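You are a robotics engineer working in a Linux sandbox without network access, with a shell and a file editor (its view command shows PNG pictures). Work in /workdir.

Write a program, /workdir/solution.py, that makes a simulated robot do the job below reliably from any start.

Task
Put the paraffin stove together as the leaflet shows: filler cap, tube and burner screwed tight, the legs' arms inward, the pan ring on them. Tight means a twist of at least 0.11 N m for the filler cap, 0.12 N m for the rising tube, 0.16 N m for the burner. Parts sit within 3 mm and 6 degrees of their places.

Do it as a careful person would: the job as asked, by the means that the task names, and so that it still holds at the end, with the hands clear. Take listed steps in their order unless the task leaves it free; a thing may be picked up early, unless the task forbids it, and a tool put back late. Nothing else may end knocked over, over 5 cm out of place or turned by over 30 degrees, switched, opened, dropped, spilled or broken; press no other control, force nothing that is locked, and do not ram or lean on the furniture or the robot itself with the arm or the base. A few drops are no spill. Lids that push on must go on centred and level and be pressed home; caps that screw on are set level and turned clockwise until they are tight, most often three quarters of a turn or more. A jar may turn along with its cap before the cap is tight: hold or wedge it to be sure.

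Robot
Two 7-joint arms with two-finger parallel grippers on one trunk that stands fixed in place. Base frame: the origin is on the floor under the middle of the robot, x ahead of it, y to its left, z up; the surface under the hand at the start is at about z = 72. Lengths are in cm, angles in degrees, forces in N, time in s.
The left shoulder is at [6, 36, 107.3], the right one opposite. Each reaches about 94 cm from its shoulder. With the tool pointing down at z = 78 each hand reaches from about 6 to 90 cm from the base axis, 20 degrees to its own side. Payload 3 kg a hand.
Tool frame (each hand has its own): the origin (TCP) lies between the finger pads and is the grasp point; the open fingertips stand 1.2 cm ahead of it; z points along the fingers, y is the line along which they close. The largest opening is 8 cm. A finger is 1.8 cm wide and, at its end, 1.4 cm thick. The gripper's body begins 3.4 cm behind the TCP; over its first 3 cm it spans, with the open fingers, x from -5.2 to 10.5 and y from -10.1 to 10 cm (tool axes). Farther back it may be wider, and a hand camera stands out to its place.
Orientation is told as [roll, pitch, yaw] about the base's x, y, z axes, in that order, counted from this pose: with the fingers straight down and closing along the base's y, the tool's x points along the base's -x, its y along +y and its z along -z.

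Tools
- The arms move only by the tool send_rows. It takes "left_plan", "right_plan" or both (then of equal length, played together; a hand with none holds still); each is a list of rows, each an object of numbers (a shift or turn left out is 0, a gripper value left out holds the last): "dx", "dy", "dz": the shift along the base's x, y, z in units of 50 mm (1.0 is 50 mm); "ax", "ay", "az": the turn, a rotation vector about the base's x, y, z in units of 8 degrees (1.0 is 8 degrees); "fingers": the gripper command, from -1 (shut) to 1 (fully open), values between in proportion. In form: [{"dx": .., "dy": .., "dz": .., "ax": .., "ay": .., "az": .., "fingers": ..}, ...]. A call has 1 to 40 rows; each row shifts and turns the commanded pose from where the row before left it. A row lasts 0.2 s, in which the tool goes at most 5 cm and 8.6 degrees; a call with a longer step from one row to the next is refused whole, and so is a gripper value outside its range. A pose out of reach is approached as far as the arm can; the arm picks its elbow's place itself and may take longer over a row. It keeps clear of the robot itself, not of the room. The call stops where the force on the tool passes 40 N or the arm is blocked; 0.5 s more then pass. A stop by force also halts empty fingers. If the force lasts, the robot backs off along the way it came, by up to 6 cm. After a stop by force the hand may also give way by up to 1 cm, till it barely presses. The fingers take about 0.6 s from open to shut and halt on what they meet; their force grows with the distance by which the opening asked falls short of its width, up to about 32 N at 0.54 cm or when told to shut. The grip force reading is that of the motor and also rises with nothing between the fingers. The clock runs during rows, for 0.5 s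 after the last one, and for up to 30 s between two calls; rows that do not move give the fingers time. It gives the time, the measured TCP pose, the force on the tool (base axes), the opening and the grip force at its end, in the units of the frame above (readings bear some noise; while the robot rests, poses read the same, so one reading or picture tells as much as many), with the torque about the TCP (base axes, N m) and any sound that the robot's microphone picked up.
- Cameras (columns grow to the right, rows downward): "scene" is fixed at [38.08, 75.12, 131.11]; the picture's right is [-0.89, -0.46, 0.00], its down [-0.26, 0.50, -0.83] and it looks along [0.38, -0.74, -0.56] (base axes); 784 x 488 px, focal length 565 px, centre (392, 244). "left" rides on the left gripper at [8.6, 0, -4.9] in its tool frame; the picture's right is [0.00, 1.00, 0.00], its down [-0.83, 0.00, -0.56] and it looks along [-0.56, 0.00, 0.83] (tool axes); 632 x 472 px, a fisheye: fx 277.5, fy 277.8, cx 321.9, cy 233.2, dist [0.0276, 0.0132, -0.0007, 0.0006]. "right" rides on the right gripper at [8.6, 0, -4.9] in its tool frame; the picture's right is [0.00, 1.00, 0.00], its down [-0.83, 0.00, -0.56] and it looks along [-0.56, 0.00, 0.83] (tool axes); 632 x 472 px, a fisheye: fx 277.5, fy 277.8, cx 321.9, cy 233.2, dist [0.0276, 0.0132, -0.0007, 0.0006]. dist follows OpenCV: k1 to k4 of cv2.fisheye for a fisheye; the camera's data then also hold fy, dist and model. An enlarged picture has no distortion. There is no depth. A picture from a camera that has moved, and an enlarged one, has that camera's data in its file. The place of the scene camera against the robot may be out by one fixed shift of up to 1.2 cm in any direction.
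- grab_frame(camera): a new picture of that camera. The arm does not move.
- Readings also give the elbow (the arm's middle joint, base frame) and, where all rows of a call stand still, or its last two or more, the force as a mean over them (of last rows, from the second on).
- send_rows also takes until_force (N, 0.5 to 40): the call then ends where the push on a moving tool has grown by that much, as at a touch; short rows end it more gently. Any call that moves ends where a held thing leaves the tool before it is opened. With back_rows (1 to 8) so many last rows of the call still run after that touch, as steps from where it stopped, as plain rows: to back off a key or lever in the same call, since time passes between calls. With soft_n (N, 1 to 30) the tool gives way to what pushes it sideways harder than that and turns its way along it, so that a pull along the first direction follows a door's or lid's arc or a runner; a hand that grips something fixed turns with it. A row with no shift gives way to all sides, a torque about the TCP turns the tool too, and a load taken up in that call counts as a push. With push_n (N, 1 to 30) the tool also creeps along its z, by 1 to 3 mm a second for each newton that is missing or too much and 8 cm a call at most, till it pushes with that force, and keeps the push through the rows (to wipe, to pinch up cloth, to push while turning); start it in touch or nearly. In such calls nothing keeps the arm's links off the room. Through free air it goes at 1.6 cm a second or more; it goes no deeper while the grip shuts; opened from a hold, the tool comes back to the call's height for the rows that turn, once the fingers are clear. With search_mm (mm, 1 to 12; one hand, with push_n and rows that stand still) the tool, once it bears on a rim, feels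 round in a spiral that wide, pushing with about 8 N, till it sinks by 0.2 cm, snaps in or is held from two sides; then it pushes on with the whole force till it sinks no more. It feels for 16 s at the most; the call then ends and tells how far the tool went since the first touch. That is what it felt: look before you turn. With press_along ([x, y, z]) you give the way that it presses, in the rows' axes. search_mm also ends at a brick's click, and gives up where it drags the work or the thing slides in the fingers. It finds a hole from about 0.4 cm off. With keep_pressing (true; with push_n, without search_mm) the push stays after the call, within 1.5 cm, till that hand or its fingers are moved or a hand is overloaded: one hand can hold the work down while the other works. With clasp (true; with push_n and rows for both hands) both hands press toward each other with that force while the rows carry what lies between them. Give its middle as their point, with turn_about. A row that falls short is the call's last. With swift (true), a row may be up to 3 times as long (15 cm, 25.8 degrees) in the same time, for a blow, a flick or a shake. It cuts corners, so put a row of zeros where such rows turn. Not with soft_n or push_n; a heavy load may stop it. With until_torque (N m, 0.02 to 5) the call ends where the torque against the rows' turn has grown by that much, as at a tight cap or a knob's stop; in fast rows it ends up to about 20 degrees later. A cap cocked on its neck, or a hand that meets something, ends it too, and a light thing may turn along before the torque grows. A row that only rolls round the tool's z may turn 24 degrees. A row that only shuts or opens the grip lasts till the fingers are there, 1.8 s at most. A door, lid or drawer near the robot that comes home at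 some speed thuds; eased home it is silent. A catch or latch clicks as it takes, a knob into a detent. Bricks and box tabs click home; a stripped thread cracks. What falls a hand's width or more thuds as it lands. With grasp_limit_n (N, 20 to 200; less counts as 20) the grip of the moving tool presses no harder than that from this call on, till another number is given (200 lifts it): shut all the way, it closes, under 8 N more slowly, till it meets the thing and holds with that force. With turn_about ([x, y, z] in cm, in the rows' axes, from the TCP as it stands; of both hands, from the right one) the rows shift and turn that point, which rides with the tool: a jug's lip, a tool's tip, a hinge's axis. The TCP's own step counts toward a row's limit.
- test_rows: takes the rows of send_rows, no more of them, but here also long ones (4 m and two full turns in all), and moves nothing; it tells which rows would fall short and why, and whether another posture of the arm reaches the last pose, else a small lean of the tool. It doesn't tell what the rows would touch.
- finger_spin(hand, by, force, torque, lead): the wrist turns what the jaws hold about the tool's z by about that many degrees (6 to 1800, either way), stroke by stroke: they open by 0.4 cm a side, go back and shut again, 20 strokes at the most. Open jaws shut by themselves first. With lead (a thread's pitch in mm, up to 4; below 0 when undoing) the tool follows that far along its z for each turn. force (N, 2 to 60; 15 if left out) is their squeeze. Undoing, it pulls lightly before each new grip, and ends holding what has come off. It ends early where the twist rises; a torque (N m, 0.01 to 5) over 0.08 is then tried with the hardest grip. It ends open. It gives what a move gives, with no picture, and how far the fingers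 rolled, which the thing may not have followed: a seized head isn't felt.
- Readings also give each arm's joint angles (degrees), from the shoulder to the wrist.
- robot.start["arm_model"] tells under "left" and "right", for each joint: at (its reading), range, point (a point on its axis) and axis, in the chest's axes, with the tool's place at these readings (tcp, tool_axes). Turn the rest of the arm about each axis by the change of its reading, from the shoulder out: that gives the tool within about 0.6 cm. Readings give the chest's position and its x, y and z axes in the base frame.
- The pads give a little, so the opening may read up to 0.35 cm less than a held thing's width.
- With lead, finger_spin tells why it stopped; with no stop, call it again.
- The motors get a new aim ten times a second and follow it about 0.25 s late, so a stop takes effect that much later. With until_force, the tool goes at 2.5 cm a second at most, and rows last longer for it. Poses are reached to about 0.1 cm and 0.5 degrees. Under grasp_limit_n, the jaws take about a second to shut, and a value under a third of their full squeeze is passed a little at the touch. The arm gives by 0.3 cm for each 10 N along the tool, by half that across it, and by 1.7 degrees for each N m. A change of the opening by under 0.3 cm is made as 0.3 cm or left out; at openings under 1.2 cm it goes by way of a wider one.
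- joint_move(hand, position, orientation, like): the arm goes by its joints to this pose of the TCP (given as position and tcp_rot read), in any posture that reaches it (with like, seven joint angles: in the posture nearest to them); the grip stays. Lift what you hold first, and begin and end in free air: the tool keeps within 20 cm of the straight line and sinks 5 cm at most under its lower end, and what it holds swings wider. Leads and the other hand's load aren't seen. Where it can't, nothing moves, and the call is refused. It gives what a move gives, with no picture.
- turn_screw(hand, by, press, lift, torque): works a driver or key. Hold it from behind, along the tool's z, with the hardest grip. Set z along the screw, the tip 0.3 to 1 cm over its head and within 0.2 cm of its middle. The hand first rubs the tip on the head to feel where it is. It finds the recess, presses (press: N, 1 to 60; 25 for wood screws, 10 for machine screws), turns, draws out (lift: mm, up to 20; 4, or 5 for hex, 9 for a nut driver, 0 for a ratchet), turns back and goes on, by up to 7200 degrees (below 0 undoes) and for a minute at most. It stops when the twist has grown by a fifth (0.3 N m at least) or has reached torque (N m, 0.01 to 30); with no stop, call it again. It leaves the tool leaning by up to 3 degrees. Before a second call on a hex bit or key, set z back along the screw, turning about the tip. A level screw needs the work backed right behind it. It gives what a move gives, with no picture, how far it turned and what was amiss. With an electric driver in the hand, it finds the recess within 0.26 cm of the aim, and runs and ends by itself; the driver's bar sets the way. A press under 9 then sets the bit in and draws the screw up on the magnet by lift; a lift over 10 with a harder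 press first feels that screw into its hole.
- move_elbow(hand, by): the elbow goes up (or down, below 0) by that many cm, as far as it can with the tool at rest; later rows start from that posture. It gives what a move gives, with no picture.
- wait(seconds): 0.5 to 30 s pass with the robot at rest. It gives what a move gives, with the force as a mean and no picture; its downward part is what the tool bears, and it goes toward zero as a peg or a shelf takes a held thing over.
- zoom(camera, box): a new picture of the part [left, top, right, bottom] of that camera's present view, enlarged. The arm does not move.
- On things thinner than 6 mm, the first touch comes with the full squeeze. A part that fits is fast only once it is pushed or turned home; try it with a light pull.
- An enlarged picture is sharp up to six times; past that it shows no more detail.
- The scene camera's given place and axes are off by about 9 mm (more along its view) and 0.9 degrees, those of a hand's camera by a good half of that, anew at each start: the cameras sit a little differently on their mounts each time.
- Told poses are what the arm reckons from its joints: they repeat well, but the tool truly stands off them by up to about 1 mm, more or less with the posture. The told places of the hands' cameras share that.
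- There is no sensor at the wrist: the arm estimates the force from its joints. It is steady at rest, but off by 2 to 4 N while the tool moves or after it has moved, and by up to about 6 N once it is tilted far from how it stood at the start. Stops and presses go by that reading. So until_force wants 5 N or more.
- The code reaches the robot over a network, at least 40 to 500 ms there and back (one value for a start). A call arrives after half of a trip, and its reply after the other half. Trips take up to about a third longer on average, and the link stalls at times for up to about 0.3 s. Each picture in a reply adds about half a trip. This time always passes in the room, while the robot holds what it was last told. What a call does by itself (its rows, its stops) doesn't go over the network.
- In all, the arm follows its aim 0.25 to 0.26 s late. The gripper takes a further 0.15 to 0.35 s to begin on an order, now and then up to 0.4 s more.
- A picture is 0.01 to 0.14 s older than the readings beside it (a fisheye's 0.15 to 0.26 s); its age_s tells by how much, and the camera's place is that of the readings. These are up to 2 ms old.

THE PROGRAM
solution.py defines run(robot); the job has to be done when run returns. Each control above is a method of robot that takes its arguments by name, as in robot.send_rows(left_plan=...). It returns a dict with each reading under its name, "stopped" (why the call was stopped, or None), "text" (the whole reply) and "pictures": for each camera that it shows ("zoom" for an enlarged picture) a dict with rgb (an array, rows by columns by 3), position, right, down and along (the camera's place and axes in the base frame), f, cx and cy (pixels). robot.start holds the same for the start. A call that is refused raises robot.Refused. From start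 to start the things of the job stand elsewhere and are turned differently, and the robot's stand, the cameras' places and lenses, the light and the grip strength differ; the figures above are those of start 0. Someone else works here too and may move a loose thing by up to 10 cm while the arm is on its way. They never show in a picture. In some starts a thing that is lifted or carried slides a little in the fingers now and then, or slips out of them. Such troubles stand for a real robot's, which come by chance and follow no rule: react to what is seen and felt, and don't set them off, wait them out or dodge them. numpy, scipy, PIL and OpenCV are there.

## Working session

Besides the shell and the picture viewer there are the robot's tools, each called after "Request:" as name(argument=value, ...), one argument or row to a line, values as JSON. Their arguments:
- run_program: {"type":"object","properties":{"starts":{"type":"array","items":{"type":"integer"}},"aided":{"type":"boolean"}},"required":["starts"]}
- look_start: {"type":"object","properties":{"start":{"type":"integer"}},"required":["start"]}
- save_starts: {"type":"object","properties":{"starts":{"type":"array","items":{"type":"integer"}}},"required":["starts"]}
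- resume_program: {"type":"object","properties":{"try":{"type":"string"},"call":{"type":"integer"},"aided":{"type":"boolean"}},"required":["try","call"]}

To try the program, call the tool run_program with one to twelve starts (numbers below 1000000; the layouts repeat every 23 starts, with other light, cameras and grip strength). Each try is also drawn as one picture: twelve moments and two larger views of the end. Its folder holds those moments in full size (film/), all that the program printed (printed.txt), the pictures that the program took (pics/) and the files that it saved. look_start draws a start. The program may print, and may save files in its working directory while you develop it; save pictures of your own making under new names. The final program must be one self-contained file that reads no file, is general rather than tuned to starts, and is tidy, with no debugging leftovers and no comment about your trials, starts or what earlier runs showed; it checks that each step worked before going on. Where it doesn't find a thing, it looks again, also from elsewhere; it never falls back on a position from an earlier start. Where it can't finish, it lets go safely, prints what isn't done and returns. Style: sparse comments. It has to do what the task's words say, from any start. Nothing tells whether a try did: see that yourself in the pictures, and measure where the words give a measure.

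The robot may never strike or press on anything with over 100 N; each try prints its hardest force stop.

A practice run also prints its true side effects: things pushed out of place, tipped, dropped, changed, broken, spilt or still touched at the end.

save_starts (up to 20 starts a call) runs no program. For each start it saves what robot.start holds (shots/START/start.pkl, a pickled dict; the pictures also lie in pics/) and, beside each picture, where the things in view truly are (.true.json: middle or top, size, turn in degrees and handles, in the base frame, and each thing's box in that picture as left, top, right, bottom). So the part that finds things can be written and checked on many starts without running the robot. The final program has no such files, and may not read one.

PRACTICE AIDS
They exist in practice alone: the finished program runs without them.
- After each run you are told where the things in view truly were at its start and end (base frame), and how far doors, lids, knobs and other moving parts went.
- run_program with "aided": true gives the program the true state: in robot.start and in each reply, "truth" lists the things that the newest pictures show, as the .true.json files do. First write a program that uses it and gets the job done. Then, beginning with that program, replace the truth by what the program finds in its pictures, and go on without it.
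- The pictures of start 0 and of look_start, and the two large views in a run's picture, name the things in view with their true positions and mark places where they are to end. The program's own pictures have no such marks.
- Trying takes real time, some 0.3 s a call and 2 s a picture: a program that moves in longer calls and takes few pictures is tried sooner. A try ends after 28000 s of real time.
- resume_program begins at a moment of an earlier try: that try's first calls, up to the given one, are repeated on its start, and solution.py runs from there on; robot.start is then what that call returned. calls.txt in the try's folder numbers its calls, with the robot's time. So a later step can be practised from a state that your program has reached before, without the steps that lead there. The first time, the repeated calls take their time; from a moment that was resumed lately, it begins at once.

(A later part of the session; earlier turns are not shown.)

```bash
cd /workdir/dev; cat p5_plan.py p6_bench.py
```

```text
# ---------------------------------------------------------------- choosing grips and ways

SCREWED = ("filler cap", "rising tube", "burner")
BITES = {"filler cap": (0.7, 2.13), "rising tube": (1.8, 2.13), "spirit cup": (0.7, 4.4), "burner": (3.0, 4.2),
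         "inner cap": (0.7, 2.5), "outer cap": (1.0, 3.6)}
STEEP = [10, -10, 0]
LEANING, SLANTED, CROSSWISE = ([tilt * way for tilt in tilts for way in (1, -1)] for tilts in (
    (18, 26, 31, 36), (42, 48, 52), (62, 69, 74, 90, 106, 111, 118, 132, 138, 159)))
TILTS = STEEP + LEANING + SLANTED + CROSSWISE + [180]
PAD_CORNERS = np.array([(x, 0, 1.25) for x in (-0.88, 0.88)])
BACK_OFF = 5.0
LET_GO = 0.9
SPIN_RADIUS = 12.6

Plan = collections.namedtuple("Plan", "cost side grip width start goal")


def holds(name):
    """Where the fingers may take a thing: a frame whose y is the closing line, the width there and a cost."""
    if name in SMALL:
        lengthwise = [pose(middle(name), LYING @ rot(EZ * turn)) for turn in (90, 270)]
        return [(pose((0, 0, BITES[name][0])), BITES[name][1], 0.0)] + [(T, 2 * T[2, 3], 1.5) for T in lengthwise]
    if name == "pan ring":
        return [(flat(0, 5.6, 0.4, turn), 1.41, 0.0) for turn in (0, 180)]
    if name == "tank":
        return ([(S @ flat(out, 0, 2.8, turn), 1.1, out) for S in SOCKETS for out in (0.28, 0.8) for turn in (0, 180)]
                + [(flat(*FILLER_AT, z, turn), 2.2, 4.0) for z in (7.75, 8.05) for turn in range(0, 360, 30)])
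    across_arm = [(-1.45, 15.25, 3.9, 0), (-1.45, 15.6, 3.9, 1.5)]
    across_shaft = [(0, z, 1, 3 + abs(z - 9) / 6) for z in (3, 5.5, 8, 10.5, 12.9)]
    return [(flat(x, 0, z, turn), width, cost) for turn in (90, 270) for x, z, width, cost in across_arm + across_shaft]


def spins(name, T):
    """The poses that the thing can't be told from, as far as their y is level."""
    if name not in SMALL and name != "pan ring":
        return [T]
    if abs(T[2, 2]) < 0.99:
        return [T @ flat(0, 0, 0, heading(T[2, :2]) + a) for a in (0, 180)]
    return [T @ flat(0, 0, 0, a) for a in range(0, 360, 30 if PROFILES[name][0] == 12 else 15)]


def skews(name, T):
    """The poses into which closing fingers turn the lying tube, if they come down askew."""
    turns = (20, -20) if name == "rising tube" and abs(T[2, 2]) < 0.5 else ()
    return [S for turn in turns for S in spins(name, turned(T, apply(T, middle(name)), EZ * turn))]


def hand_boxes(opening, swept=0.0):
    boxes = [((-3.2, -10.3, -11), (3.2, 10.3, -3.4)), ((0, -2.4, -9.2), (11.3, 2.4, -3.9)),
             ((-5.4, -3, -9), (0, 3, -4.3)), ((-5, -5, -25), (5, 5, -9))]
    finger = (1.1, 1.0, 2.7, -3.4, -1.8), (1.0, 0.7, 2.1, -1.8, -0.6), (0.88, 0, 1.45, -0.6, 1.25)
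    for x, near, far, back, tip in finger:
        boxes += [((-x, opening / 2 + near, back), (x, opening / 2 + far, tip)),
                  ((-x, -opening / 2 - far, back), (x, -opening / 2 - near, tip))]
    return np.array(boxes) - [(0, 0, swept), (0, 0, 0)]


def fingertips(opening):
    across = [side * (opening / 2 + y) for side in (1, -1) for y in (0.6, 1.3)]
    return np.array(list(itertools.product((-0.8, 0, 0.8), across, (0, 1.2))))


def box_gaps(T, boxes, cloud):
    local = np.float32(apply(inv(T), cloud))
    local = local[((local > boxes[:, 0].min(0) - 3) & (local < boxes[:, 1].max(0) + 3)).all(1), None]
    outside = np.maximum(np.maximum(np.float32(boxes[:, 0]) - local, local - np.float32(boxes[:, 1])), 0)
    return np.sqrt((outside * outside).sum(-1).min(0, initial=9.0))


class Room:
    """The table and a cloud of points on all that a hand must keep clear of."""

    def __init__(self, cloud):
        self.cloud, self.tree = cloud, cKDTree(cloud)
        self.roof = cKDTree(cloud[cloud[:, 2] > TABLE + 4.1, :2])

    def overhangs(self, P):
        """Whether something juts out over points near the table, so that lifting them would hook it."""
        return self.roof.query(P[P[:, 2] < TABLE + 1.8, :2])[0].min(initial=9.0) < 0.3

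    def gaps(self, side, T, boxes):
        """Clearance of the forearm and of each of the hand's boxes, from the things and from the table."""
        joint = T[:3, 3] - 20.7 * T[:3, 2]
        length, way = wrist(side, T[:3, 3], T[:3, 2])
        across = np.cross(way, T[:3, 2])
        joint = joint + 8.8 * way
        rise = 0.5 * np.sqrt(max(0.0, 1 - (length / FULL_REACH) ** 2))
        forearm = unit(unit(SHOULDERS[side] - joint) + EZ * rise)
        balls = np.array([joint + a * forearm + b * across for a in (0, 8, 16, 24) for b in (-4, 4)])
        things = np.r_[self.tree.query(balls)[0].min() - 6, box_gaps(T, boxes, self.cloud)]
        lowest = apply(T, boxes.mean(1))[:, 2] - (boxes[:, 1] - boxes[:, 0]) / 2 @ abs(T[2, :3])
        return things, np.r_[balls[:, 2].min() - 6, lowest] - TABLE

    def cost(self, side, T, boxes):
        """How awkward a pose is for the arm; infinite where it can't be taken."""
        (length, way), back = wrist(side, T[:3, 3], T[:3, 2]), SHOULDERS[side] - T[:3, 3]
        low, high = ROLL_RANGE[side]
        spare, play = FULL_REACH - length, min(roll_of(side, T) - low, high - roll_of(side, T))
        wrist_flips = angle(back, -T[:3, 2]) < 8 or way[:2] @ unit(back[:2]) < 0.3
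        if spare < 0.5 or play < 0 or wrist_flips:
            return np.inf
        things, table = self.gaps(side, T, boxes)
        if min(things[:5].min(), table[:5].min()) < 0.5 or min(things.min(), table.min()) < 0.08:
            return np.inf
        near = np.r_[np.minimum(things, table)[:5] / 2.5, things[5:] / 0.8]
        crowding = 2 * (np.clip(1 - near, 0, 1) ** 2).sum()
        stretch = 2 * max(0, 1 - spare / 6) ** 2 + max(0, 1.5 - spare)
        roll = max(0, 1 - play / 50) ** 2 + abs(roll_of(side, T)) / 400
        return crowding + stretch + roll + (angle(T[:3, 2], -EZ) / 45) ** 2


def raised(name, grip, T):
    """The grip, moved up just enough for the fingertips to clear what the thing rests on in the pose T."""
    floor = max(TABLE, apply(T, MESHES[name].V)[:, 2].min())
    height = apply(T @ grip, PAD_CORNERS)[:, 2].min() - floor
    return shifted(grip, T[2, :3] * max(0.0, (0.17 if name in SMALL else 0.12) - height))


def plans(name, T, goals, room, tilts=TILTS, riders=()):
    """The ways to take a thing at T and put it at one of the goals, best first."""
    if name != "tank" and room.overhangs(apply(T, MESHES[name].cloud)):
        return []
    found, own = [], np.concatenate([MESHES[name].cloud, *riders])
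    square, askew, ends = spins(name, T), skews(name, T), [S for goal in goals for S in spins(name, goal)]
    flattest = 0.4 if T[2, 2] < -0.7 else 0.55
    for (hold, width, extra), tilt in itertools.product(holds(name), tilts):
        grip = hold @ pose(R=rot(EY * tilt) @ DOWN)
        starts = square if extra else square + askew
        from_above = [[S for S in poses if (S @ grip)[2, 2] < -flattest] for poses in (starts, ends)]
        if not all(from_above):
            continue
        for poses in from_above:
            grip = raised(name, grip, poses[0])
        if box_gaps(grip, hand_boxes(width + 0.7, BACK_OFF), own).min() < 0.12:
            continue
        taking, leaving = hand_boxes(width + 1.4, BACK_OFF), hand_boxes(width + LET_GO, BACK_OFF)
        uncovered = [S for S in from_above[0] if not room.overhangs(apply(S @ grip, fingertips(width)))]
        for side in SHOULDERS:
            picks = [(room.cost(side, S @ grip, taking) + angle(S[:3, 2], T[:3, 2]) / 7, S) for S in uncovered]
            picks = [p for p in picks if p[0] < np.inf]
            places = [(room.cost(side, S @ grip, leaving), S) for S in from_above[1]] if picks else []
            pairs = [(a + b + abs(roll_of(side, A @ grip) - roll_of(side, B @ grip)) / 300, A, B)
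                     for a, A in sorted(picks, key=first)[:4] for b, B in sorted(places, key=first)[:4] if b < np.inf]
            found += [Plan(cost + extra + 0.5 * bool(tilt % 90), side, grip, width, A, B)
                      for cost, A, B in sorted(pairs, key=first)[:2]]
    return sorted(found, key=first)


def strain(side, P):
    """By how much an arm with its fingers straight down would reach past its easy range at the points P."""
    return np.maximum(norm(P[..., :2] - SHOULDERS[side][:2], axis=-1) - 73, 0)


def view_pose(point, distance, elevation, azimuth):
    """The tool's pose from which its camera looks straight at a point."""
    R = rot(EZ * azimuth) @ rot(EY * (elevation - 55.8)) @ DOWN
    return pose(np.array(point) - R @ (distance * np.array([-0.562, 0, 0.827]) + (8.6, 0, -4.9)), R)


# ---------------------------------------------------------------- what is known of the table

THINGS = ("tank", "holder") + ORDER
PARKED = {"left": pose((40, 40, 104), DOWN), "right": pose((40, -40, 104), DOWN)}
OUTLOOKS = [[(76, 33, 74, 0), (76, 3, 74, -12), (76, -28, 74, 0)],
            [(72, 44, 70, 20), (72, 18, 66, -25), (72, -12, 66, 25), (72, -38, 70, -20)],
            [(80, 26, 62, 25), (66, 26, 84, 0), (66, 0, 84, -20), (80, -4, 62, 30), (66, -24, 84, 0)]]
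SURE = collections.defaultdict(lambda: 0.6, {"tank": 0.52, "holder": 0.5, "pan ring": 0.5})
THREAD = {"filler cap": 0.45, "rising tube": 0.5, "burner": 0.5}


class Trouble(Exception):
    """A step didn't go as planned; it may be tried again."""


def extent(name):
    return min(norm(MESHES[name].V - middle(name), axis=1).max(), 8.5)


def aligned(name, goal, T):
    """The goal, turned about its axis to match T where the thing is round."""
    M = inv(goal) @ T
    return goal if name in LEGS else goal @ flat(0, 0, 0, heading((M[0, 0] + M[1, 1], M[1, 0] - M[0, 1])))


def alike(name, A, B):
    """Whether a thing takes up the same space at two poses, each of which may be None."""
    if A is B or A is None or B is None:
        return A is B
    return cKDTree(apply(A, MESHES[name].cloud)).query(apply(B, MESHES[name].cloud))[0].max() < 0.8


def in_place(name, T, goal):
    off = inv(goal) @ T
    if name in LEGS:
        return norm(off[:2, 3]) < 0.55 and abs(off[2, 3]) < 0.35 and norm(rotvec(off)) < 12
    return norm(off[:2, 3]) < 0.22 and abs(off[2, 3]) < 0.22 and angle(off[:3, 2], EZ) < 6


def fit_either_way(name, T, view, spread, blockers, search):
    """Fits a thing; a small part that lies side-on to the camera is also tried end for end."""
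    T, score = fit(MESHES[name], T, [view], spread, blockers, search)
    if name not in SMALL or abs(T[2, 2]) > 0.5 or abs(unit(view.eye - T[:3, 3]) @ T[:3, 2]) > 0.42:
        return T, score
    rival = fit(MESHES[name], turned(T, apply(T, middle(name)), EZ * 180), [view], spread, blockers, search)
    return rival if rival[1] > score + 0.04 else (T, score)


def fit_on_dome(name, tank, view, blockers):
    """The best fit of a small part among the poses in which it could rest on top of the tank."""
    found, posts = [(None, 0.0)], np.array([(0, 0), FILLER_AT])
    ways = [R for turns in postures(name, name != "burner")[:2] for R in turns[::3]]
    for radius, count in ((2.5, 10), (4.0, 16)):
        for turn, R in itertools.product(np.arange(count) * 360 / count, ways):
            slope = tank @ flat(0, 0, DOME_TOP, turn) @ pose(R=rot(EY * 3.7))
            guess = slope @ shifted(resting(name, R, radius, 0), -EZ * TABLE)
            T, score = fit(MESHES[name], guess, [view], (0.5, 0.5, 0.04, 2, 2, 8), blockers, 0.8)
            gaps = norm(apply(inv(tank) @ T, middle(name))[:2] - posts, axis=1)
            if gaps.min() > 1.9 and gaps[0] < 5.2 and abs(T[2, 3] - guess[2, 3]) < 0.3:
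                found.append((T, score))
    return max(found, key=second)


def fit_standing_leg(T, views, blockers):
    """Fits a leg that stands in a slot, where it may lean a few degrees any way."""
    mesh, pivot, ticks = MESHES[LEGS[0]], apply(T, (0, 0, 1.3)), np.arange(-4.5, 4.6, 0.25)
    leans = np.array(list(itertools.product(ticks, ticks[6:-6], [0]))) @ T[:3, :3].T
    probe = Probe(mesh.near(LEG_TOP, 5), T, views[0], 0, blockers)
    if len(probe.P) < 12:
        return T, 0.0
    uv = views[0].project(pivot + (probe.P - pivot) @ rot(-leans))
    width = max(1.0, 0.04 * views[0].scale(apply(T, LEG_TOP)))
    step = norm(views[0].sample(uv + width * probe.normal) - views[0].sample(uv - width * probe.normal), axis=-1)
    match = (step ** 2 / (step ** 2 + 150)).mean(1).reshape(len(ticks), -1)
    peaks = np.flatnonzero(match == ndimage.maximum_filter(match, 3))
    guesses = [turned(T, pivot, leans[k]) for k in sorted(peaks, key=lambda k: -match.flat[k])[:5]]
    return best_fit(mesh, guesses, views, (0.1, 0.1, 0.06, 1, 1, 2), blockers)


class Bench:
    def __init__(self, robot):
        readings = dict(robot.start)
        self.arms = {side: Arm(robot, side, readings) for side in SHOULDERS}
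        self.loose, self.mounted, self.held, self.propped = {}, {}, None, None
        self.bare = np.zeros(GRID.shape[:2], bool)
        self.leaflet = 0.0, flat(GRID[-1, 0, 0], 0, TABLE)
        self.lost_at, self.upset, self.rounds = [], set(), 0
        self.recent = collections.deque(maxlen=21)

    def poses(self):
        known = dict(self.loose)
        if "tank" in known:
            known.update({name: known["tank"] @ T for name, T in self.mounted.items()})
        return known

    def missing(self):
        return [name for name in THINGS if name not in self.loose and name not in self.mounted
                and not (self.held and self.held.name == name)]

    def forget(self, name):
        for leg in LEGS:
            if name == "holder" and self.in_holder(leg):
                del self.loose[leg]
        if name in self.loose:
            self.lost_at.append(self.loose.pop(name)[:2, 3])

    def lose(self, name, T):
        """Notes that a part may have fallen from the pose T."""
        self.upset.add(name)
        self.lost_at.append(T[:2, 3])

    def in_holder(self, name):
        return name in LEGS and name in self.loose and "holder" in self.loose and self.loose[name][2, 2] > 0.95 and any(
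            norm(apply(self.loose["holder"], S[:3, 3]) - self.loose[name][:3, 3]) < 1 for S in SLOTS)

    def free_slots(self):
        slots = [self.loose["holder"] @ S for S in SLOTS if "holder" in self.loose]
        feet = [self.loose[leg][:3, 3] for leg in LEGS if leg in self.loose]
        return [S for S in slots if all(norm(S[:3, 3] - foot) > 1.5 for foot in feet)]

    def slot_poses(self):
        return [S @ flat(0, 0, 0, turn) for S in self.free_slots() for turn in (0, 180)]

    def seats(self, name):
        tank = self.loose["tank"]
        if name not in LEGS:
            return [tank @ pose(SEATS[name])]
        return [tank @ S for S in SOCKETS
                if all(norm((S - self.mounted[leg])[:2, 3]) > 2 for leg in LEGS if leg in self.mounted)]

    def resting_seats(self, name):
        """Where a part comes to rest when it is set on the stove."""
        return [shifted(S, EZ * THREAD.get(name, 0)) for S in self.seats(name)]

    def room(self, *without):
        board = np.array([(0.55 * h, y, h) for h in range(0, 28) for y in range(-70, 50)], float)
        return Room(np.concatenate([apply(self.leaflet[1], board)] + [
            apply(T, MESHES[name].cloud) for name, T in self.poses().items() if name not in without]))

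    def blockers(self, arm, name, table=True):
        faces = [arm.blockers()]
        if self.held and self.held.name != name:
            faces.append(MESHES[self.held.name].faces_at(self.held.T))
        return faces + [MESHES[other].faces_at(T) for other, T in self.poses().items() if table and other != name]

    def region(self):
        """The cells of the grid where the stove's things may be."""
        return (GRID[..., 1] > -52) & ((apply(inv(self.leaflet[1]), GRID)[..., 0] < -1.5) | (self.leaflet[0] < 0.3))

    def margin(self):
        """For each cell of the grid, how far it lies inside the usable part of the table."""
        labels, _ = ndimage.label(ndimage.binary_opening(self.bare, iterations=3))
        top = np.argwhere(labels == np.bincount(labels[labels > 0]).argmax())
        inside = cv2.fillConvexPoly(np.zeros(labels.shape, np.uint8), cv2.convexHull(np.int32(top[:, ::-1])), 1) > 0
        return ndimage.distance_transform_edt(inside & self.region()) * CELL

    # moving about

    def way(self, arm, goal, opening, lowest):
        """Two corners that take the hand up, across and down to the goal, as low as is safe."""
        room, boxes, start = self.room(), hand_boxes(opening), arm.aim
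        base = max(start[2, 3], goal[2, 3], lowest)
        for level in base + np.arange(0, 25, 1.5):
            A, B = (shifted(T, EZ * (level - T[2, 3])) for T in (start, goal))
            if all(self.passes(room, arm, T, boxes) for T in arm.between(A, B, 1.5, 10)):
                return A, B
        raise Trouble("there is no clear way")

    def passes(self, room, arm, T, boxes):
        if min(gaps.min() for gaps in room.gaps(arm.side, T, boxes)) < 0.9:
            return False
        if not self.held or self.held.arm is not arm:
            return True
        load = apply(T @ self.held.H, MESHES[self.held.name].cloud[::3])
        return load[:, 2].min() > TABLE + 0.9 and room.tree.query(load, distance_upper_bound=1.0)[0].min() > 0.9

    def park(self, arm):
        if norm(arm.aim[:3, 3] - PARKED[arm.side][:3, 3]) > 2:
            self.move(arm, PARKED[arm.side], 8, TABLE + 24)

    def make_room(self, arm):
        self.park(next(other for other in self.arms.values() if other is not arm))

    def reaches(self, arm, *targets):
        self.make_room(arm)
        return arm.can_reach(*targets)

    def travel(self, arm, goal, opening=None, lowest=0.0):
        self.make_room(arm)
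        self.move(arm, goal, opening, lowest)

    def move(self, arm, goal, opening, lowest):
        arm.restore_elbow()
        A, B = self.way(arm, goal, max(arm.opening, opening or 0), lowest)
        stopped = arm.go(A, step=2.5) if norm(A - arm.aim) > 0.1 else None
        C = shifted(goal, EZ * (np.clip(TABLE + 21, goal[2, 3], B[2, 3]) - goal[2, 3]))
        stopped = stopped or arm.go(B, C, opening=opening, step=3)
        stopped = stopped or (arm.go(goal, step=1.5, until_force=15) if C[2, 3] > goal[2, 3] + 0.01 else None)
        off = inv(goal) @ arm.T
        if stopped or norm(off[:3, 3]) > 0.8 or norm(rotvec(off)) > 3:
            self.lost_at.append(arm.T[:2, 3])
            raise Trouble(stopped or f"the {arm.side} hand fell short")

    # looking

    def inspect(self, arm, name, T, spread, search=0.6):
        """Looks closely at a thing near the pose T; returns its pose and how well that matches."""
        blockers = self.blockers(arm, name)
        if name in LEGS and T[2, 2] > 0.95:
            return fit_standing_leg(T, [arm.look(apply(T, LEG_TOP), 3.8), arm.look(apply(T, (0, 0, 4.5)), 3)], blockers)
        view = arm.look(apply(T, middle(name)), extent(name) + 0.4 + search)
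        return fit(MESHES[name], T, [view], spread, blockers, search)

    def survey(self, wanted=THINGS):
        """Looks where things were lost, then all over the table from ever new places. True if all were found."""
        def absent():
            return [name for name in self.missing() if name in wanted]

        self.recent.clear()
        for place in self.lost_at[-3:]:
            for elevation, azimuth in ((77, 0), (62, 35), (62, -35)):
                if absent():
                    self.scan(place, elevation, azimuth)
        self.lost_at.clear()
        for _ in OUTLOOKS:
            if not absent():
                break
            for x, y, elevation, azimuth in OUTLOOKS[self.rounds % len(OUTLOOKS)]:
                if absent() or not self.rounds:
                    self.scan((x, y), elevation, azimuth)
            self.rounds += 1
            self.upset.update(absent())
        return not absent()

    def scan(self, place, elevation=74, azimuth=0, arm=None):
        """Checks the known things in a wide picture and looks for the others. Tells whether anything has changed."""
        point = np.array([*np.clip(place, (66, -40), (80, 44)), TABLE])
        arm = self.held.arm if self.held else arm or self.arms["left" if point[1] > -2 else "right"]
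        outlooks = [view_pose(point, 42, lower, azimuth) for lower in range(elevation, 40, -3)]
        outlooks = [T for T in outlooks if wrist(arm.side, T[:3, 3], T[:3, 2])[0] < 69]
        if not outlooks:
            return False
        self.travel(arm, outlooks[0], None if self.held else 8, TABLE + 24)
        seen, before = Overview(arm.look(point, 26), np.concatenate(self.blockers(arm, None, False))), dict(self.loose)
        self.bare |= seen.bare_table()
        if self.leaflet[0] < 0.6:
            self.leaflet = max(self.leaflet, seen.leaflet_foot(), key=first)
        seen.cover(self.poses())
        for name, T in before.items():
            on_table = apply(T, MESHES[name].V)[:, 2].min() < TABLE + 0.5 and name != self.propped
            if name in self.loose and on_table and seen.share_seen(name, T) > (0.5 if name == "tank" else 0.7):
                rating, _, there = seen.refit(name, T)
                if rating < 0.22 or norm(apply(there, middle(name)) - apply(T, middle(name))) > 0.45:
                    self.forget(name)
        for group in (["tank"], ["holder"], ["pan ring"], SMALL, LEGS):
            seen.cover(self.poses())
            self.identify(arm, seen, [name for name in group if name in self.missing()])
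            if group == ["holder"]:
                self.check_slots(arm, seen)
                self.check_stove(seen)
                self.check_seats(arm, seen)
        if self.missing():
            self.recent.append((seen.view.picture, seen.view.T, seen.fingers))
        else:
            self.lost_at.clear()
        return not all(alike(name, self.loose.get(name), before.get(name)) for name in THINGS)

    def overviews(self):
        """The wide pictures of the last survey."""
        for picture, T, fingers in self.recent:
            seen = Overview(View(picture, T), fingers)
            seen.cover(self.poses())
            yield seen

    def identify(self, arm, seen, names):
        names = names[:1] if names and names[0] in LEGS else names
        guesses = [g for name in names for g in seen.guesses(name, name in self.upset, self.region()) if g[0] > 0.25]
        guesses.sort(key=first, reverse=True)
        while guesses:
            centre = apply(guesses[0][2], middle(guesses[0][1]))
            close = [norm((apply(T, middle(name)) - centre)[:2]) < 2.5 for _, name, T in guesses]
            rivals = list(itertools.compress(guesses, close))[:8]
            if names == ["tank"]:
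                rivals = [(0, "tank", rivals[0][2] @ flat(0, 0, 0, turn)) for turn in (0, 120, 240)]
            view, rated = arm.look(centre, max(extent(name) for _, name, _ in rivals) + 1.2), []
            for _, name, T in rivals:
                tilt = 0 if abs(T[2, 2]) > 0.9 or name in LEGS else 3
                riders = [MESHES[part].faces_at(T @ S) for part, S in self.mounted.items() if name == "tank"]
                spread = 0.3, 0.3, 0.02 + tilt / 50, tilt, tilt, 8
                T, score = fit_either_way(name, T, view, spread, seen.blockers(name) + riders, 0.4)
                rated.append((score * (1 + seen.contrast(name, T)), score, name, T))
            _, score, name, T = max(rated, key=first)
            if score > SURE[name]:
                self.loose[name] = way_up(name, T, view)
                seen.cover(self.poses())
            guesses = [g for g, c in zip(guesses, close) if not c and g[1] not in self.loose]

    def check_slots(self, arm, seen):
        """Looks for missing legs in the holder."""
        for S in self.free_slots():
            names = [name for name in LEGS if name in self.missing()]
            if names and seen.view.inside(seen.view.project(apply(S, LEG_TOP)), 30):
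                view = arm.look(apply(S, middle(names[0])), 8.5)
                T, score = max((fit_standing_leg(S @ flat(0, 0, 0, turn), [view], seen.blockers(names[0]))
                                for turn in (0, 180)), key=second)
                if score > SURE[names[0]] and not seen.lacks(names[0], T, 0):
                    self.loose[names[0]] = T
                    seen.cover(self.poses())

    def check_stove(self, seen):
        """Notes the parts that have come off the stove."""
        if "tank" in self.loose and seen.share_seen("tank", self.loose["tank"]) > 0.5:
            for name, T in self.poses().items():
                if name in self.mounted and name in TINTS and seen.lacks(name, T, 0.7):
                    del self.mounted[name]
                    self.lose(name, T)

    def check_seats(self, arm, seen):
        """Looks whether the part that was lost has come to sit on the stove."""
        due = next((name for name in ORDER if name not in self.mounted), None)
        for name in LEGS if due in LEGS else [due]:
            for seat in self.resting_seats(name) if name in self.upset and "tank" in self.loose else ():
                if name in self.missing() and seen.view.inside(seen.view.project(seat[:3, 3]), 60):
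                    self.find_on(arm, name, seat, "tank", 0.72)

    def find_on(self, arm, name, seat, base, sure):
        """Looks for a part at a seat and notes how it sits there; False if it isn't seen."""
        T, score = self.inspect(arm, name, seat, (0.15, 0.15, 0.06, 2, 2, 6 if name in SCREWED[:2] else 0), 0.4)
        if score >= sure and base == "tank" and in_place(name, T, seat):
            self.mounted[name] = inv(self.loose["tank"]) @ (T if name in LEGS else aligned(name, seat, T))
        elif score >= sure:
            self.loose[name] = T
        return score >= sure
```

```bash
cd /workdir/dev; cat p7_hands.py
```

```text
# ---------------------------------------------------------------- taking and placing

ENTRY = {"filler cap": 0.45, "rising tube": 0.5, "spirit cup": 1.3, "burner": 0.5, "inner cap": 0.8, "outer cap": 1.3,
         "pan ring": 0.8, **dict.fromkeys(LEGS, 3.0)}
RECEIVER = {"spirit cup": "rising tube", "burner": "rising tube", "inner cap": "burner", "outer cap": "burner"}
NUDGES = ((0, 0), (0, 0), (0.16, 0), (-0.16, 0), (0, 0.14), (0, -0.14))


class Held:
    """A thing in a hand. H is its pose in the tool's frame; base is what it goes on, or None for the table."""

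    def __init__(self, arm, name, T, goal=None, base=None):
        self.arm, self.name, self.H, self.width = arm, name, inv(arm.T) @ T, arm.opening
        self.goal, self.base, self.tries, self.lifted = goal, base, 0, False

    @property
    def T(self):
        return self.arm.T @ self.H


def slips(name, H, up):
    """Poses into which a thing may have slid or sagged from the pose H in the fingers."""
    if name == "pan ring":
        pivot = min(apply(H, MESHES[name].cloud), key=norm)
        return [turned(H, pivot, unit(np.cross(up, H[:3, 3])) * sag + EY * turn)
                for sag in range(-3, 19, 3) for turn in (0, 6, -6, 12, -12)]
    drops = (0, 0.6, 1.2, 1.8) if name in LEGS else (0, 0.5)
    turns = (0, 5, -5, 12, -12) if name in LEGS else (0, 7, -7, 15, -15, 25, -25)
    return [turned(shifted(H, -up * drop), np.zeros(3), EY * turn) for drop in drops for turn in turns]


def fit_held_leg(H, views, blockers):
    """Fits a leg in the fingers. Its foot is taken to be the first clear edge on the way down its middle."""
    mesh, view = MESHES[LEGS[0]], views[0]
    H = fit(mesh.near(LEG_TOP, 13), H, views, (0.03, 0.08, 0.03, 1.5, 0.1, 1), blockers)[0]
    H = max((fit(mesh.near(LEG_TOP, 3), H @ pose(EZ * up), views[1:], (0.3, 0.02, 0.3, 0, 1, 0), blockers, search)
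             for up, search in ((0, 0), (0, 0.4), (0.35, 0), (-0.35, 0))), key=second)[0]
    x, y, _ = apply(inv(H), view.eye)
    face = np.array([0.5 * np.sign(x), 0, 0] if abs(x) > abs(y) else [0, 0.2 * np.sign(y), 0])
    line = apply(H, face + np.outer(np.arange(4, -4, -0.02), EZ))
    colour = view.sample(view.project(line[:, None] + np.outer((-0.07, 0, 0.07), EY))).mean(1)
    colour = np.log(colour + 8)
    colour = ndimage.gaussian_filter1d(colour - 0.7 * colour.mean(1, keepdims=True), 1, axis=0)
    slope = norm(colour[4:] - colour[:-4], axis=1)
    ends = np.flatnonzero((slope > 0.11) & (slope == ndimage.maximum_filter1d(slope, 9)))
    if len(ends):
        foot, ray = apply(H, face), unit(line[ends[0] + 2] - view.eye)
        seen = view.eye + np.outer(np.arange(5, 35, 0.01), ray)
        H = swung(H, np.zeros(3), foot, seen[abs(norm(seen, axis=1) - norm(foot)).argmin()])
    return fit(mesh, H, views, (0.03, 0.05, 0.03, 1, 0.1, 1), blockers)


class Hands(Bench):
    def __init__(self, robot):
        super().__init__(robot)
        self.tried_picks = []

    def choose(self, name, goals, tilts=TILTS):
        def cost(plan):
            return plan.cost + 2 * sum(norm(plan.start @ plan.grip - pick) < 0.8 for pick in self.tried_picks)

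        return self.first_reachable(sorted(plans(name, self.loose[name], goals, self.room(name), tilts), key=cost))

    def first_reachable(self, options):
        for plan in options[:14]:
            arm, pick, place = self.arms[plan.side], plan.start @ plan.grip, plan.goal @ plan.grip
            level = max(pick[2, 3], place[2, 3]) + 5
            if self.reaches(arm, shifted(pick, -BACK_OFF * pick[:3, 2]), pick,
                            *(shifted(T, EZ * (level - T[2, 3])) for T in (pick, place)), place):
                return plan
        return None

    def take(self, name, plan, base=None):
        """Grips the thing as planned; False if anything turns out to have been moved."""
        arm, pick = self.arms[plan.side], plan.start @ plan.grip
        if self.scan(apply(plan.start, middle(name))[:2], arm=arm) or self.missing():
            return False
        self.tried_picks.append(pick)
        self.travel(arm, shifted(pick, -BACK_OFF * pick[:3, 2]), min(plan.width + 1.6, 8), TABLE + 22)
        T, score = self.locate(arm, name, self.loose[name], pick[:3, 3])
        T = min(spins(name, T) + skews(name, T), key=lambda S: norm(rotvec(inv(S) @ plan.start)))
        if score < SURE[name] or norm(apply(T, plan.grip[:3, 3]) - pick[:3, 3]) > 1.0:
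            self.forget(name)
            return False
        self.loose[name] = T
        pick = T @ raised(name, plan.grip, T)
        stopped = (arm.go(shifted(pick, -2.5 * pick[:3, 2]), step=1.5, until_force=12)
                   or arm.go(pick, step=0.4, until_force=10))
        if stopped and norm(arm.T[:3, 3] - pick[:3, 3]) > 0.25:
            self.withdraw(arm)
            self.forget(name)
            raise Trouble(f"the fingers met something beside the {name}")
        if not stopped:
            arm.settle(pick)
        if name in LEGS and T[2, 2] < 0.5:
            arm.go(shifted(arm.aim, -0.4 * EZ), step=0.1, until_force=6)
            arm.go(shifted(arm.aim, 0.05 * EZ))
        arm.grip(0, grasp_limit_n=200)
        if not -0.4 < arm.opening - plan.width < 0.25:
            self.release(arm)
            self.forget(name)
            raise Trouble(f"the fingers missed the {name}")
        self.tried_picks.clear()
        self.held = Held(arm, name, T, plan.goal, base)
        self.held.H[1, 3] -= apply(self.held.H, plan.grip[:3, 3])[1]
        if name != "tank":
            del self.loose[name]
        return True

    def locate(self, arm, name, T, spot):
        """The exact pose of a loose thing, seen from just above the spot where it is to be gripped."""
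        if name == "tank":
            view = arm.look((spot + T[:3, 3]) / 2 + EZ, 7)
            return fit(MESHES[name], T, [view], (0.3, 0.3, 0.06, 0, 0, 2), self.blockers(arm, name), 0.5)
        if name in LEGS and T[2, 2] < 0.95:
            return fit(MESHES[name], T, [arm.look(spot, 7)], (0.3, 0.3, 0.04, 0, 0, 2), self.blockers(arm, name), 0.5)
        tilt = 0 if abs(T[2, 2]) > 0.999 else 3
        return self.inspect(arm, name, T, (0.4, 0.4, 0.06, tilt, tilt, 6 if tilt or name in SCREWED[:2] else 0))

    def withdraw(self, arm):
        arm.go(shifted(arm.aim, -BACK_OFF * arm.aim[:3, 2]), step=1.5)

    def release(self, arm):
        arm.grip(min(arm.opening + LET_GO, 8))
        if self.held and self.held.arm is arm:
            self.held = None
        self.withdraw(arm)

    def free_fingers(self):
        """Opens a hand that was left gripping something that it isn't carrying."""
        for arm in self.arms.values():
            if arm.opening > 0.2 and arm.squeeze > 10 and not (self.held and self.held.arm is arm):
                self.release(arm)

    def check_hold(self):
        held = self.held
        if held and (held.arm.opening < held.width - min(0.7, held.width / 2) or held.arm.squeeze < 5):
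            self.held = None
            self.lose(held.name, held.T)
            raise Trouble(f"the {held.name} slipped out of the fingers")

    def measure(self):
        """Sees how the held thing sits in the fingers."""
        self.check_hold()
        held, arm, name = self.held, self.held.arm, self.held.name
        mesh, to_tool = MESHES[name], inv(arm.T)
        blockers = [apply(to_tool, faces) for faces in self.blockers(arm, name)]

        def views(*balls):
            return [View(arm.look(apply(held.T, point), radius).picture, arm.mount) for point, radius in balls]

        def refit(H, spread, search):
            return fit_held_leg(H, seen, blockers) if name in LEGS else fit(mesh, H, seen, spread, blockers, search)

        seen = views(((0, 0, 1.5), 3.5), (LEG_TOP, 3.8)) if name in LEGS else views((middle(name), extent(name) + 0.8))
        H, score = refit(held.H, (0.15, 0.08, 0.12, 1, 2, 1), 0.3)
        if score < (0.88 if name in LEGS else 0.78):
            H, score = max([(H, score + 0.02)] + [refit(S, (0.3, 0.1, 0.3, 3, 4, 3), 0.5 * (name != "pan ring"))
                                                  for S in slips(name, held.H, to_tool[:3, 2])], key=second)
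        if score < SURE[name]:
            held.tries += len(NUDGES) // 2
            raise Trouble(f"the {name} can't be made out in the fingers")
        held.H = H

    def sight(self, arm, goal, base, part=None):
        """Looks at the spot that takes a part; returns the goal as it is seen now, or None if its base has gone."""
        for name, radius in ((part or base, 3.2), (base, 9)):
            T, spot = self.poses()[name], goal[:3, 3] + EZ * (2.3 if goal[2, 3] < TABLE + 4 else -0.5)
            if radius > 5:
                spot = apply(T, middle(name))
            found, score = fit(MESHES[name].near(apply(inv(T), spot), radius + 0.5), T, [arm.look(spot, radius + 0.5)],
                               (0.3, 0.3, 0.06, 0, 0, 0.3 if radius < 5 else 1.5), self.blockers(arm, name), 0.45)
            if score > (0.55 if radius < 5 else 0.45):
                change = found @ inv(T)
                self.loose[base] = change @ self.loose[base]
                return change @ goal
        self.forget(base)
        return None

    def lift(self):
        """Raises the gripped thing. A leg is first set upright, so that it doesn't jam in its slot."""
        held, arm, T = self.held, self.held.arm, self.held.T
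        start, height, slot = arm.aim, 4 if held.name == "pan ring" else 1.5, None
        if held.name in LEGS and T[2, 2] > 0.95:
            slot = next((S for S in self.free_slots() if norm((S - T)[:3, 3]) < 1), None)
            pivot = apply(T, (0, 0, 1.3))
            start, height = swung(start, pivot, pivot + T[:3, 2], pivot + EZ), 3.6
        stopped = arm.go(start, shifted(start, EZ * height), step=0.5)
        if stopped or (slot is not None and self.sight(arm, slot, "holder") is None):
            self.check_hold()
            arm.go(start, step=0.2, until_force=6)
            self.release(arm)
            self.lose(held.name, held.T)
            raise Trouble(f"the {held.name} didn't come away cleanly")
        held.lifted = True
        if held.name == "pan ring":
            self.measure()

    def carry(self, goal, height):
        self.travel(self.held.arm, shifted(goal, EZ * height) @ inv(self.held.H))

    def lower(self, goal):
        """Lowers the held thing straight onto the goal; returns by how much it stays above it."""
        held, arm, gap = self.held, self.held.arm, np.inf
        for limit in (6, 8, 10):
            stopped = arm.go(shifted(arm.aim, -EZ * (held.T[2, 3] - goal[2, 3] + 0.15)), step=0.12, until_force=limit)
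            self.check_hold()
            before, gap = gap, held.T[2, 3] - goal[2, 3]
            if not stopped or gap < 0.1 or gap > before - 0.05:
                break
        return gap

    def suitable(self, goals):
        """The pose, of those that are as good as the goals, that suits the present grip best."""
        held, room = self.held, self.room()
        arm, boxes, rated = held.arm, hand_boxes(held.width + LET_GO, BACK_OFF), []
        for goal in goals:
            if held.name not in LEGS and abs(goal[2, 2]) > 0.99:
                choices = spins(held.name, aligned(held.name, goal, held.T))
            else:
                choices = spins(held.name, goal)
            for S in choices:
                tool = shifted(S, EZ * 0.15) @ inv(held.H)
                change = norm(rotvec(inv(held.goal) @ S)) / 30 + norm((held.goal - S)[:3, 3]) / 5
                rated.append((room.cost(arm.side, tool, boxes) + change, S, tool))
        for cost, S, tool in sorted(rated, key=first)[:6]:
            if cost < np.inf and arm.can_reach(shifted(tool, EZ * 5), tool):
                return S
        return None

    def set_down(self, goal):
        name, arm = self.held.name, self.held.arm
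        self.carry(goal, 1.2)
        self.measure()
        goal = aligned(name, goal, self.held.T)
        arm.go(shifted(goal, EZ * 0.5) @ inv(self.held.H), step=0.5, turn=4)
        self.lower(goal)
        T = pose((*self.held.T[:2, 3], goal[2, 3]), goal[:3, :3])
        self.release(arm)
        self.loose[name], score = self.locate(arm, name, T, T[:3, 3])
        if score < SURE[name]:
            self.forget(name)

    def insert(self, goal):
        held, arm, name, base = self.held, self.held.arm, self.held.name, self.held.base
        self.carry(goal, ENTRY[name] + 1.5)
        goal = self.sight(arm, goal, base, RECEIVER.get(name))
        if goal is None:
            raise Trouble(f"the {base} isn't where it was")
        planned = goal @ inv(held.H)
        self.measure()
        goal = aligned(name, goal, held.T)
        if norm(rotvec(inv(planned) @ goal @ inv(held.H))) > 8:
            raise Trouble(f"the {name} has turned in the fingers")
        across = unit(arm.T[:3, 1] * (1, 1, 0))
        nudge = np.array(NUDGES[(held.tries - 1) % len(NUDGES)]) @ [np.cross(across, EZ), across]
        above = shifted(goal, nudge + EZ * (ENTRY[name] + 0.4)) @ inv(held.H)
        arm.go(shifted(above, EZ * 0.6), above, step=0.4, turn=3)
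        arm.settle(above)
        gap = self.lower(goal)
        if gap > (0.7 if name in LEGS else 0.25):
            arm.go(shifted(above, EZ), step=0.6)
            raise Trouble(f"the {name} didn't go home")
        self.release(arm)
        if not self.find_on(arm, name, goal, base, SURE[name] - 0.05):
            self.lose(name, goal)
            raise Trouble(f"the {name} isn't where it was put")

    def deliver(self):
        """Tries once to put the held thing where it is to go; after many tries, puts it aside."""
        held = self.held
        held.tries += 1
        if not held.lifted:
            self.lift()
        if self.lost_at and not self.missing():
            self.scan(self.lost_at.pop())
        if not self.survey([held.base or "tank"]):
            raise Trouble(f"the {held.base or 'tank'} isn't found")
        if held.base == "tank":
            goals = self.resting_seats(held.name)
        elif held.base == "holder":
            goals = self.slot_poses()
        elif held.tries == 1:
            goals = [held.goal]
        else:
            turns = [R for posture in postures(held.name, True) for R in posture[::2]]
            goals = [resting(held.name, R, *spot) for spot in self.spots(held.name, held.T) for R in turns]
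        goal = self.suitable(goals) if held.tries <= len(NUDGES) + 1 else None
        if goal is not None:
            held.goal = goal
            return self.insert(goal) if held.base else self.set_down(goal)
        if held.base is None and held.tries > 1:
            return self.abandon()
        held.base, held.tries = "holder" if held.name in LEGS and held.base == "tank" else None, 1

    def spots(self, name, here, shun=None):
        """Free places on the table for a thing, the handiest first."""
        P, radius = GRID[::4, ::4], min(extent(name), 6.5)
        others = np.concatenate([apply(T, MESHES[other].cloud) for other, T in self.poses().items() if other != name]
                                + ([] if shun is None else [shun]))
        gap = cKDTree(others[:, :2]).query(P[..., :2])[0]
        tall = cKDTree(others[others[:, 2] > TABLE + 4.5, :2]).query(P[..., :2])[0]
        reach = np.minimum(*(strain(side, P) + strain(side, self.loose["tank"][:3, 3]) for side in SHOULDERS))
        crowding = np.maximum(5.5 + radius - gap, 0) + np.maximum(11.5 - tall, 0) / 4
        cost = norm(P - here[:3, 3], axis=-1) / 10 + reach + crowding
        cost[(gap < radius + 2.5) | (self.margin()[::4, ::4] < radius + 3)] = np.inf
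        for _ in range(6):
            best = np.unravel_index(cost.argmin(), cost.shape)
            if cost[best] < np.inf:
                yield P[best][:2]
            cost[norm(P - P[best], axis=-1) < 5] = np.inf

    def stopovers(self, name, shun):
        """Resting poses from which a thing can be put in its place, with their bases, the best first."""
        room, seats, here, rated = self.room(name), self.resting_seats(name), self.loose[name], []
        fallen, side = here[2, 2] < 0.7, rot(EX * 90 * np.sign(here[2, 1])) if name in LEGS else LYING
        turns = [rot(EZ * turn) @ side for turn in range(0, 360, 30) if abs(here[2, 2]) < 0.7]
        if name in LEGS:
            for S in self.slot_poses():
                onward = plans(name, S, seats, room)
                if onward or fallen:
                    rated.append((onward[0].cost - 20 if onward else -10, S, "holder"))
            seats = seats + self.slot_poses()
        elif here[2, 2] < -0.7:
            return self.tumbles(name, shun)
        elif name != "rising tube" or not fallen:
            turns.append(np.eye(3))
        for (rank, spot), R in itertools.product(enumerate(self.spots(name, here, shun)), turns):
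            T = resting(name, R, *spot)
            onward = plans(name, T, seats, room, STEEP if R[2, 2] > 0.7 else SLANTED)
            if onward or shun is not None:
                rated.append((rank / 2 + (onward[0].cost if onward else 30), T, None))
        return sorted(rated, key=first)[:30]

    def tumbles(self, name, shun):
        """For a part that is upside down: poses just over the table from which it falls on its side or base."""
        room, here, rated = self.room(name), self.loose[name], []
        for rank, spot in enumerate(self.spots(name, here, shun)):
            rated.append((30 + rank, resting(name, UPSIDE_DOWN, *spot), None))
            goals = [flat(*spot, TABLE + 3.9, turn) @ pose(R=rot(EY * 95)) @ pose(-middle(name))
                     for turn in range(0, 360, 20)]
            rated += [(rank / 2 + plan.cost, plan.goal, None) for plan in plans(name, here, goals, room)[:3]]
        return sorted(rated, key=first)

    def shift(self, name, shun=None):
        """Starts to put a thing where, and how, it is easier to take. False if there is no way to."""
        here = self.loose[name]
        for _, T, base in self.stopovers(name, shun) if plans(name, here, [here], self.room(name)) else ():
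            plan = self.choose(name, [T])
            if plan:
                self.take(name, plan, base)
                return True
        return False

    def put_down_here(self):
        if self.held:
            held, arm = self.held, self.held.arm
            arm.go(shifted(arm.aim, -EZ * (arm.aim[2, 3] - TABLE)), step=0.3, until_force=7)
            arm.grip(min(arm.opening + 1.5, 8))
            self.release(arm)
            self.lose(held.name, held.T)

    def abandon(self):
        """Lowers the held thing, however it hangs, onto a free place."""
        held, room, boxes = self.held, self.room(), hand_boxes(self.held.width + 1.5)
        goals = [resting(held.name, rot(EZ * turn) @ held.T[:3, :3], *spot)
                 for spot in self.spots(held.name, held.T) for turn in range(0, 360, 30)]
        for height in (2, 4, 7, 10):
            costs = [room.cost(held.arm.side, shifted(goal, EZ * height) @ inv(held.H), boxes) for goal in goals]
            if min(costs, default=np.inf) < np.inf:
                self.carry(goals[np.argmin(costs)], height)
                break
        self.put_down_here()

    def lay_flat(self, name, T):
        """Pinches a part that leans at about the pose T and lets it settle elsewhere; False if it can't be got at."""
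        tipped = [R @ rot(EZ * 20) for R in postures(name, True)[0][::8]]
        goals = [shifted(resting(name, R, *spot), 1.5 * EZ) for spot in self.spots(name, T) for R in tipped]
        plan = self.first_reachable([p for p in plans(name, T, goals, self.room()) if name not in LEGS or p.width < 2])
        if not plan:
            return False
        arm, pick = self.arms[plan.side], plan.start @ plan.grip
        self.travel(arm, shifted(pick, -BACK_OFF * pick[:3, 2]), plan.width + 1.8, TABLE + 22)
        if arm.go(shifted(pick, pick[:3, 2]), step=0.25, until_force=7):
            arm.go(shifted(arm.aim, -0.15 * pick[:3, 2]))
        arm.grip(0, grasp_limit_n=200)
        self.held = Held(arm, name, plan.start)
        try:
            if arm.opening < 0.1 or arm.go(shifted(arm.aim, 4 * EZ), step=0.4, until_force=10):
                raise Trouble(f"the {name} couldn't be lifted")
            self.carry(plan.goal, 3)
        finally:
            self.put_down_here()
        return True
```

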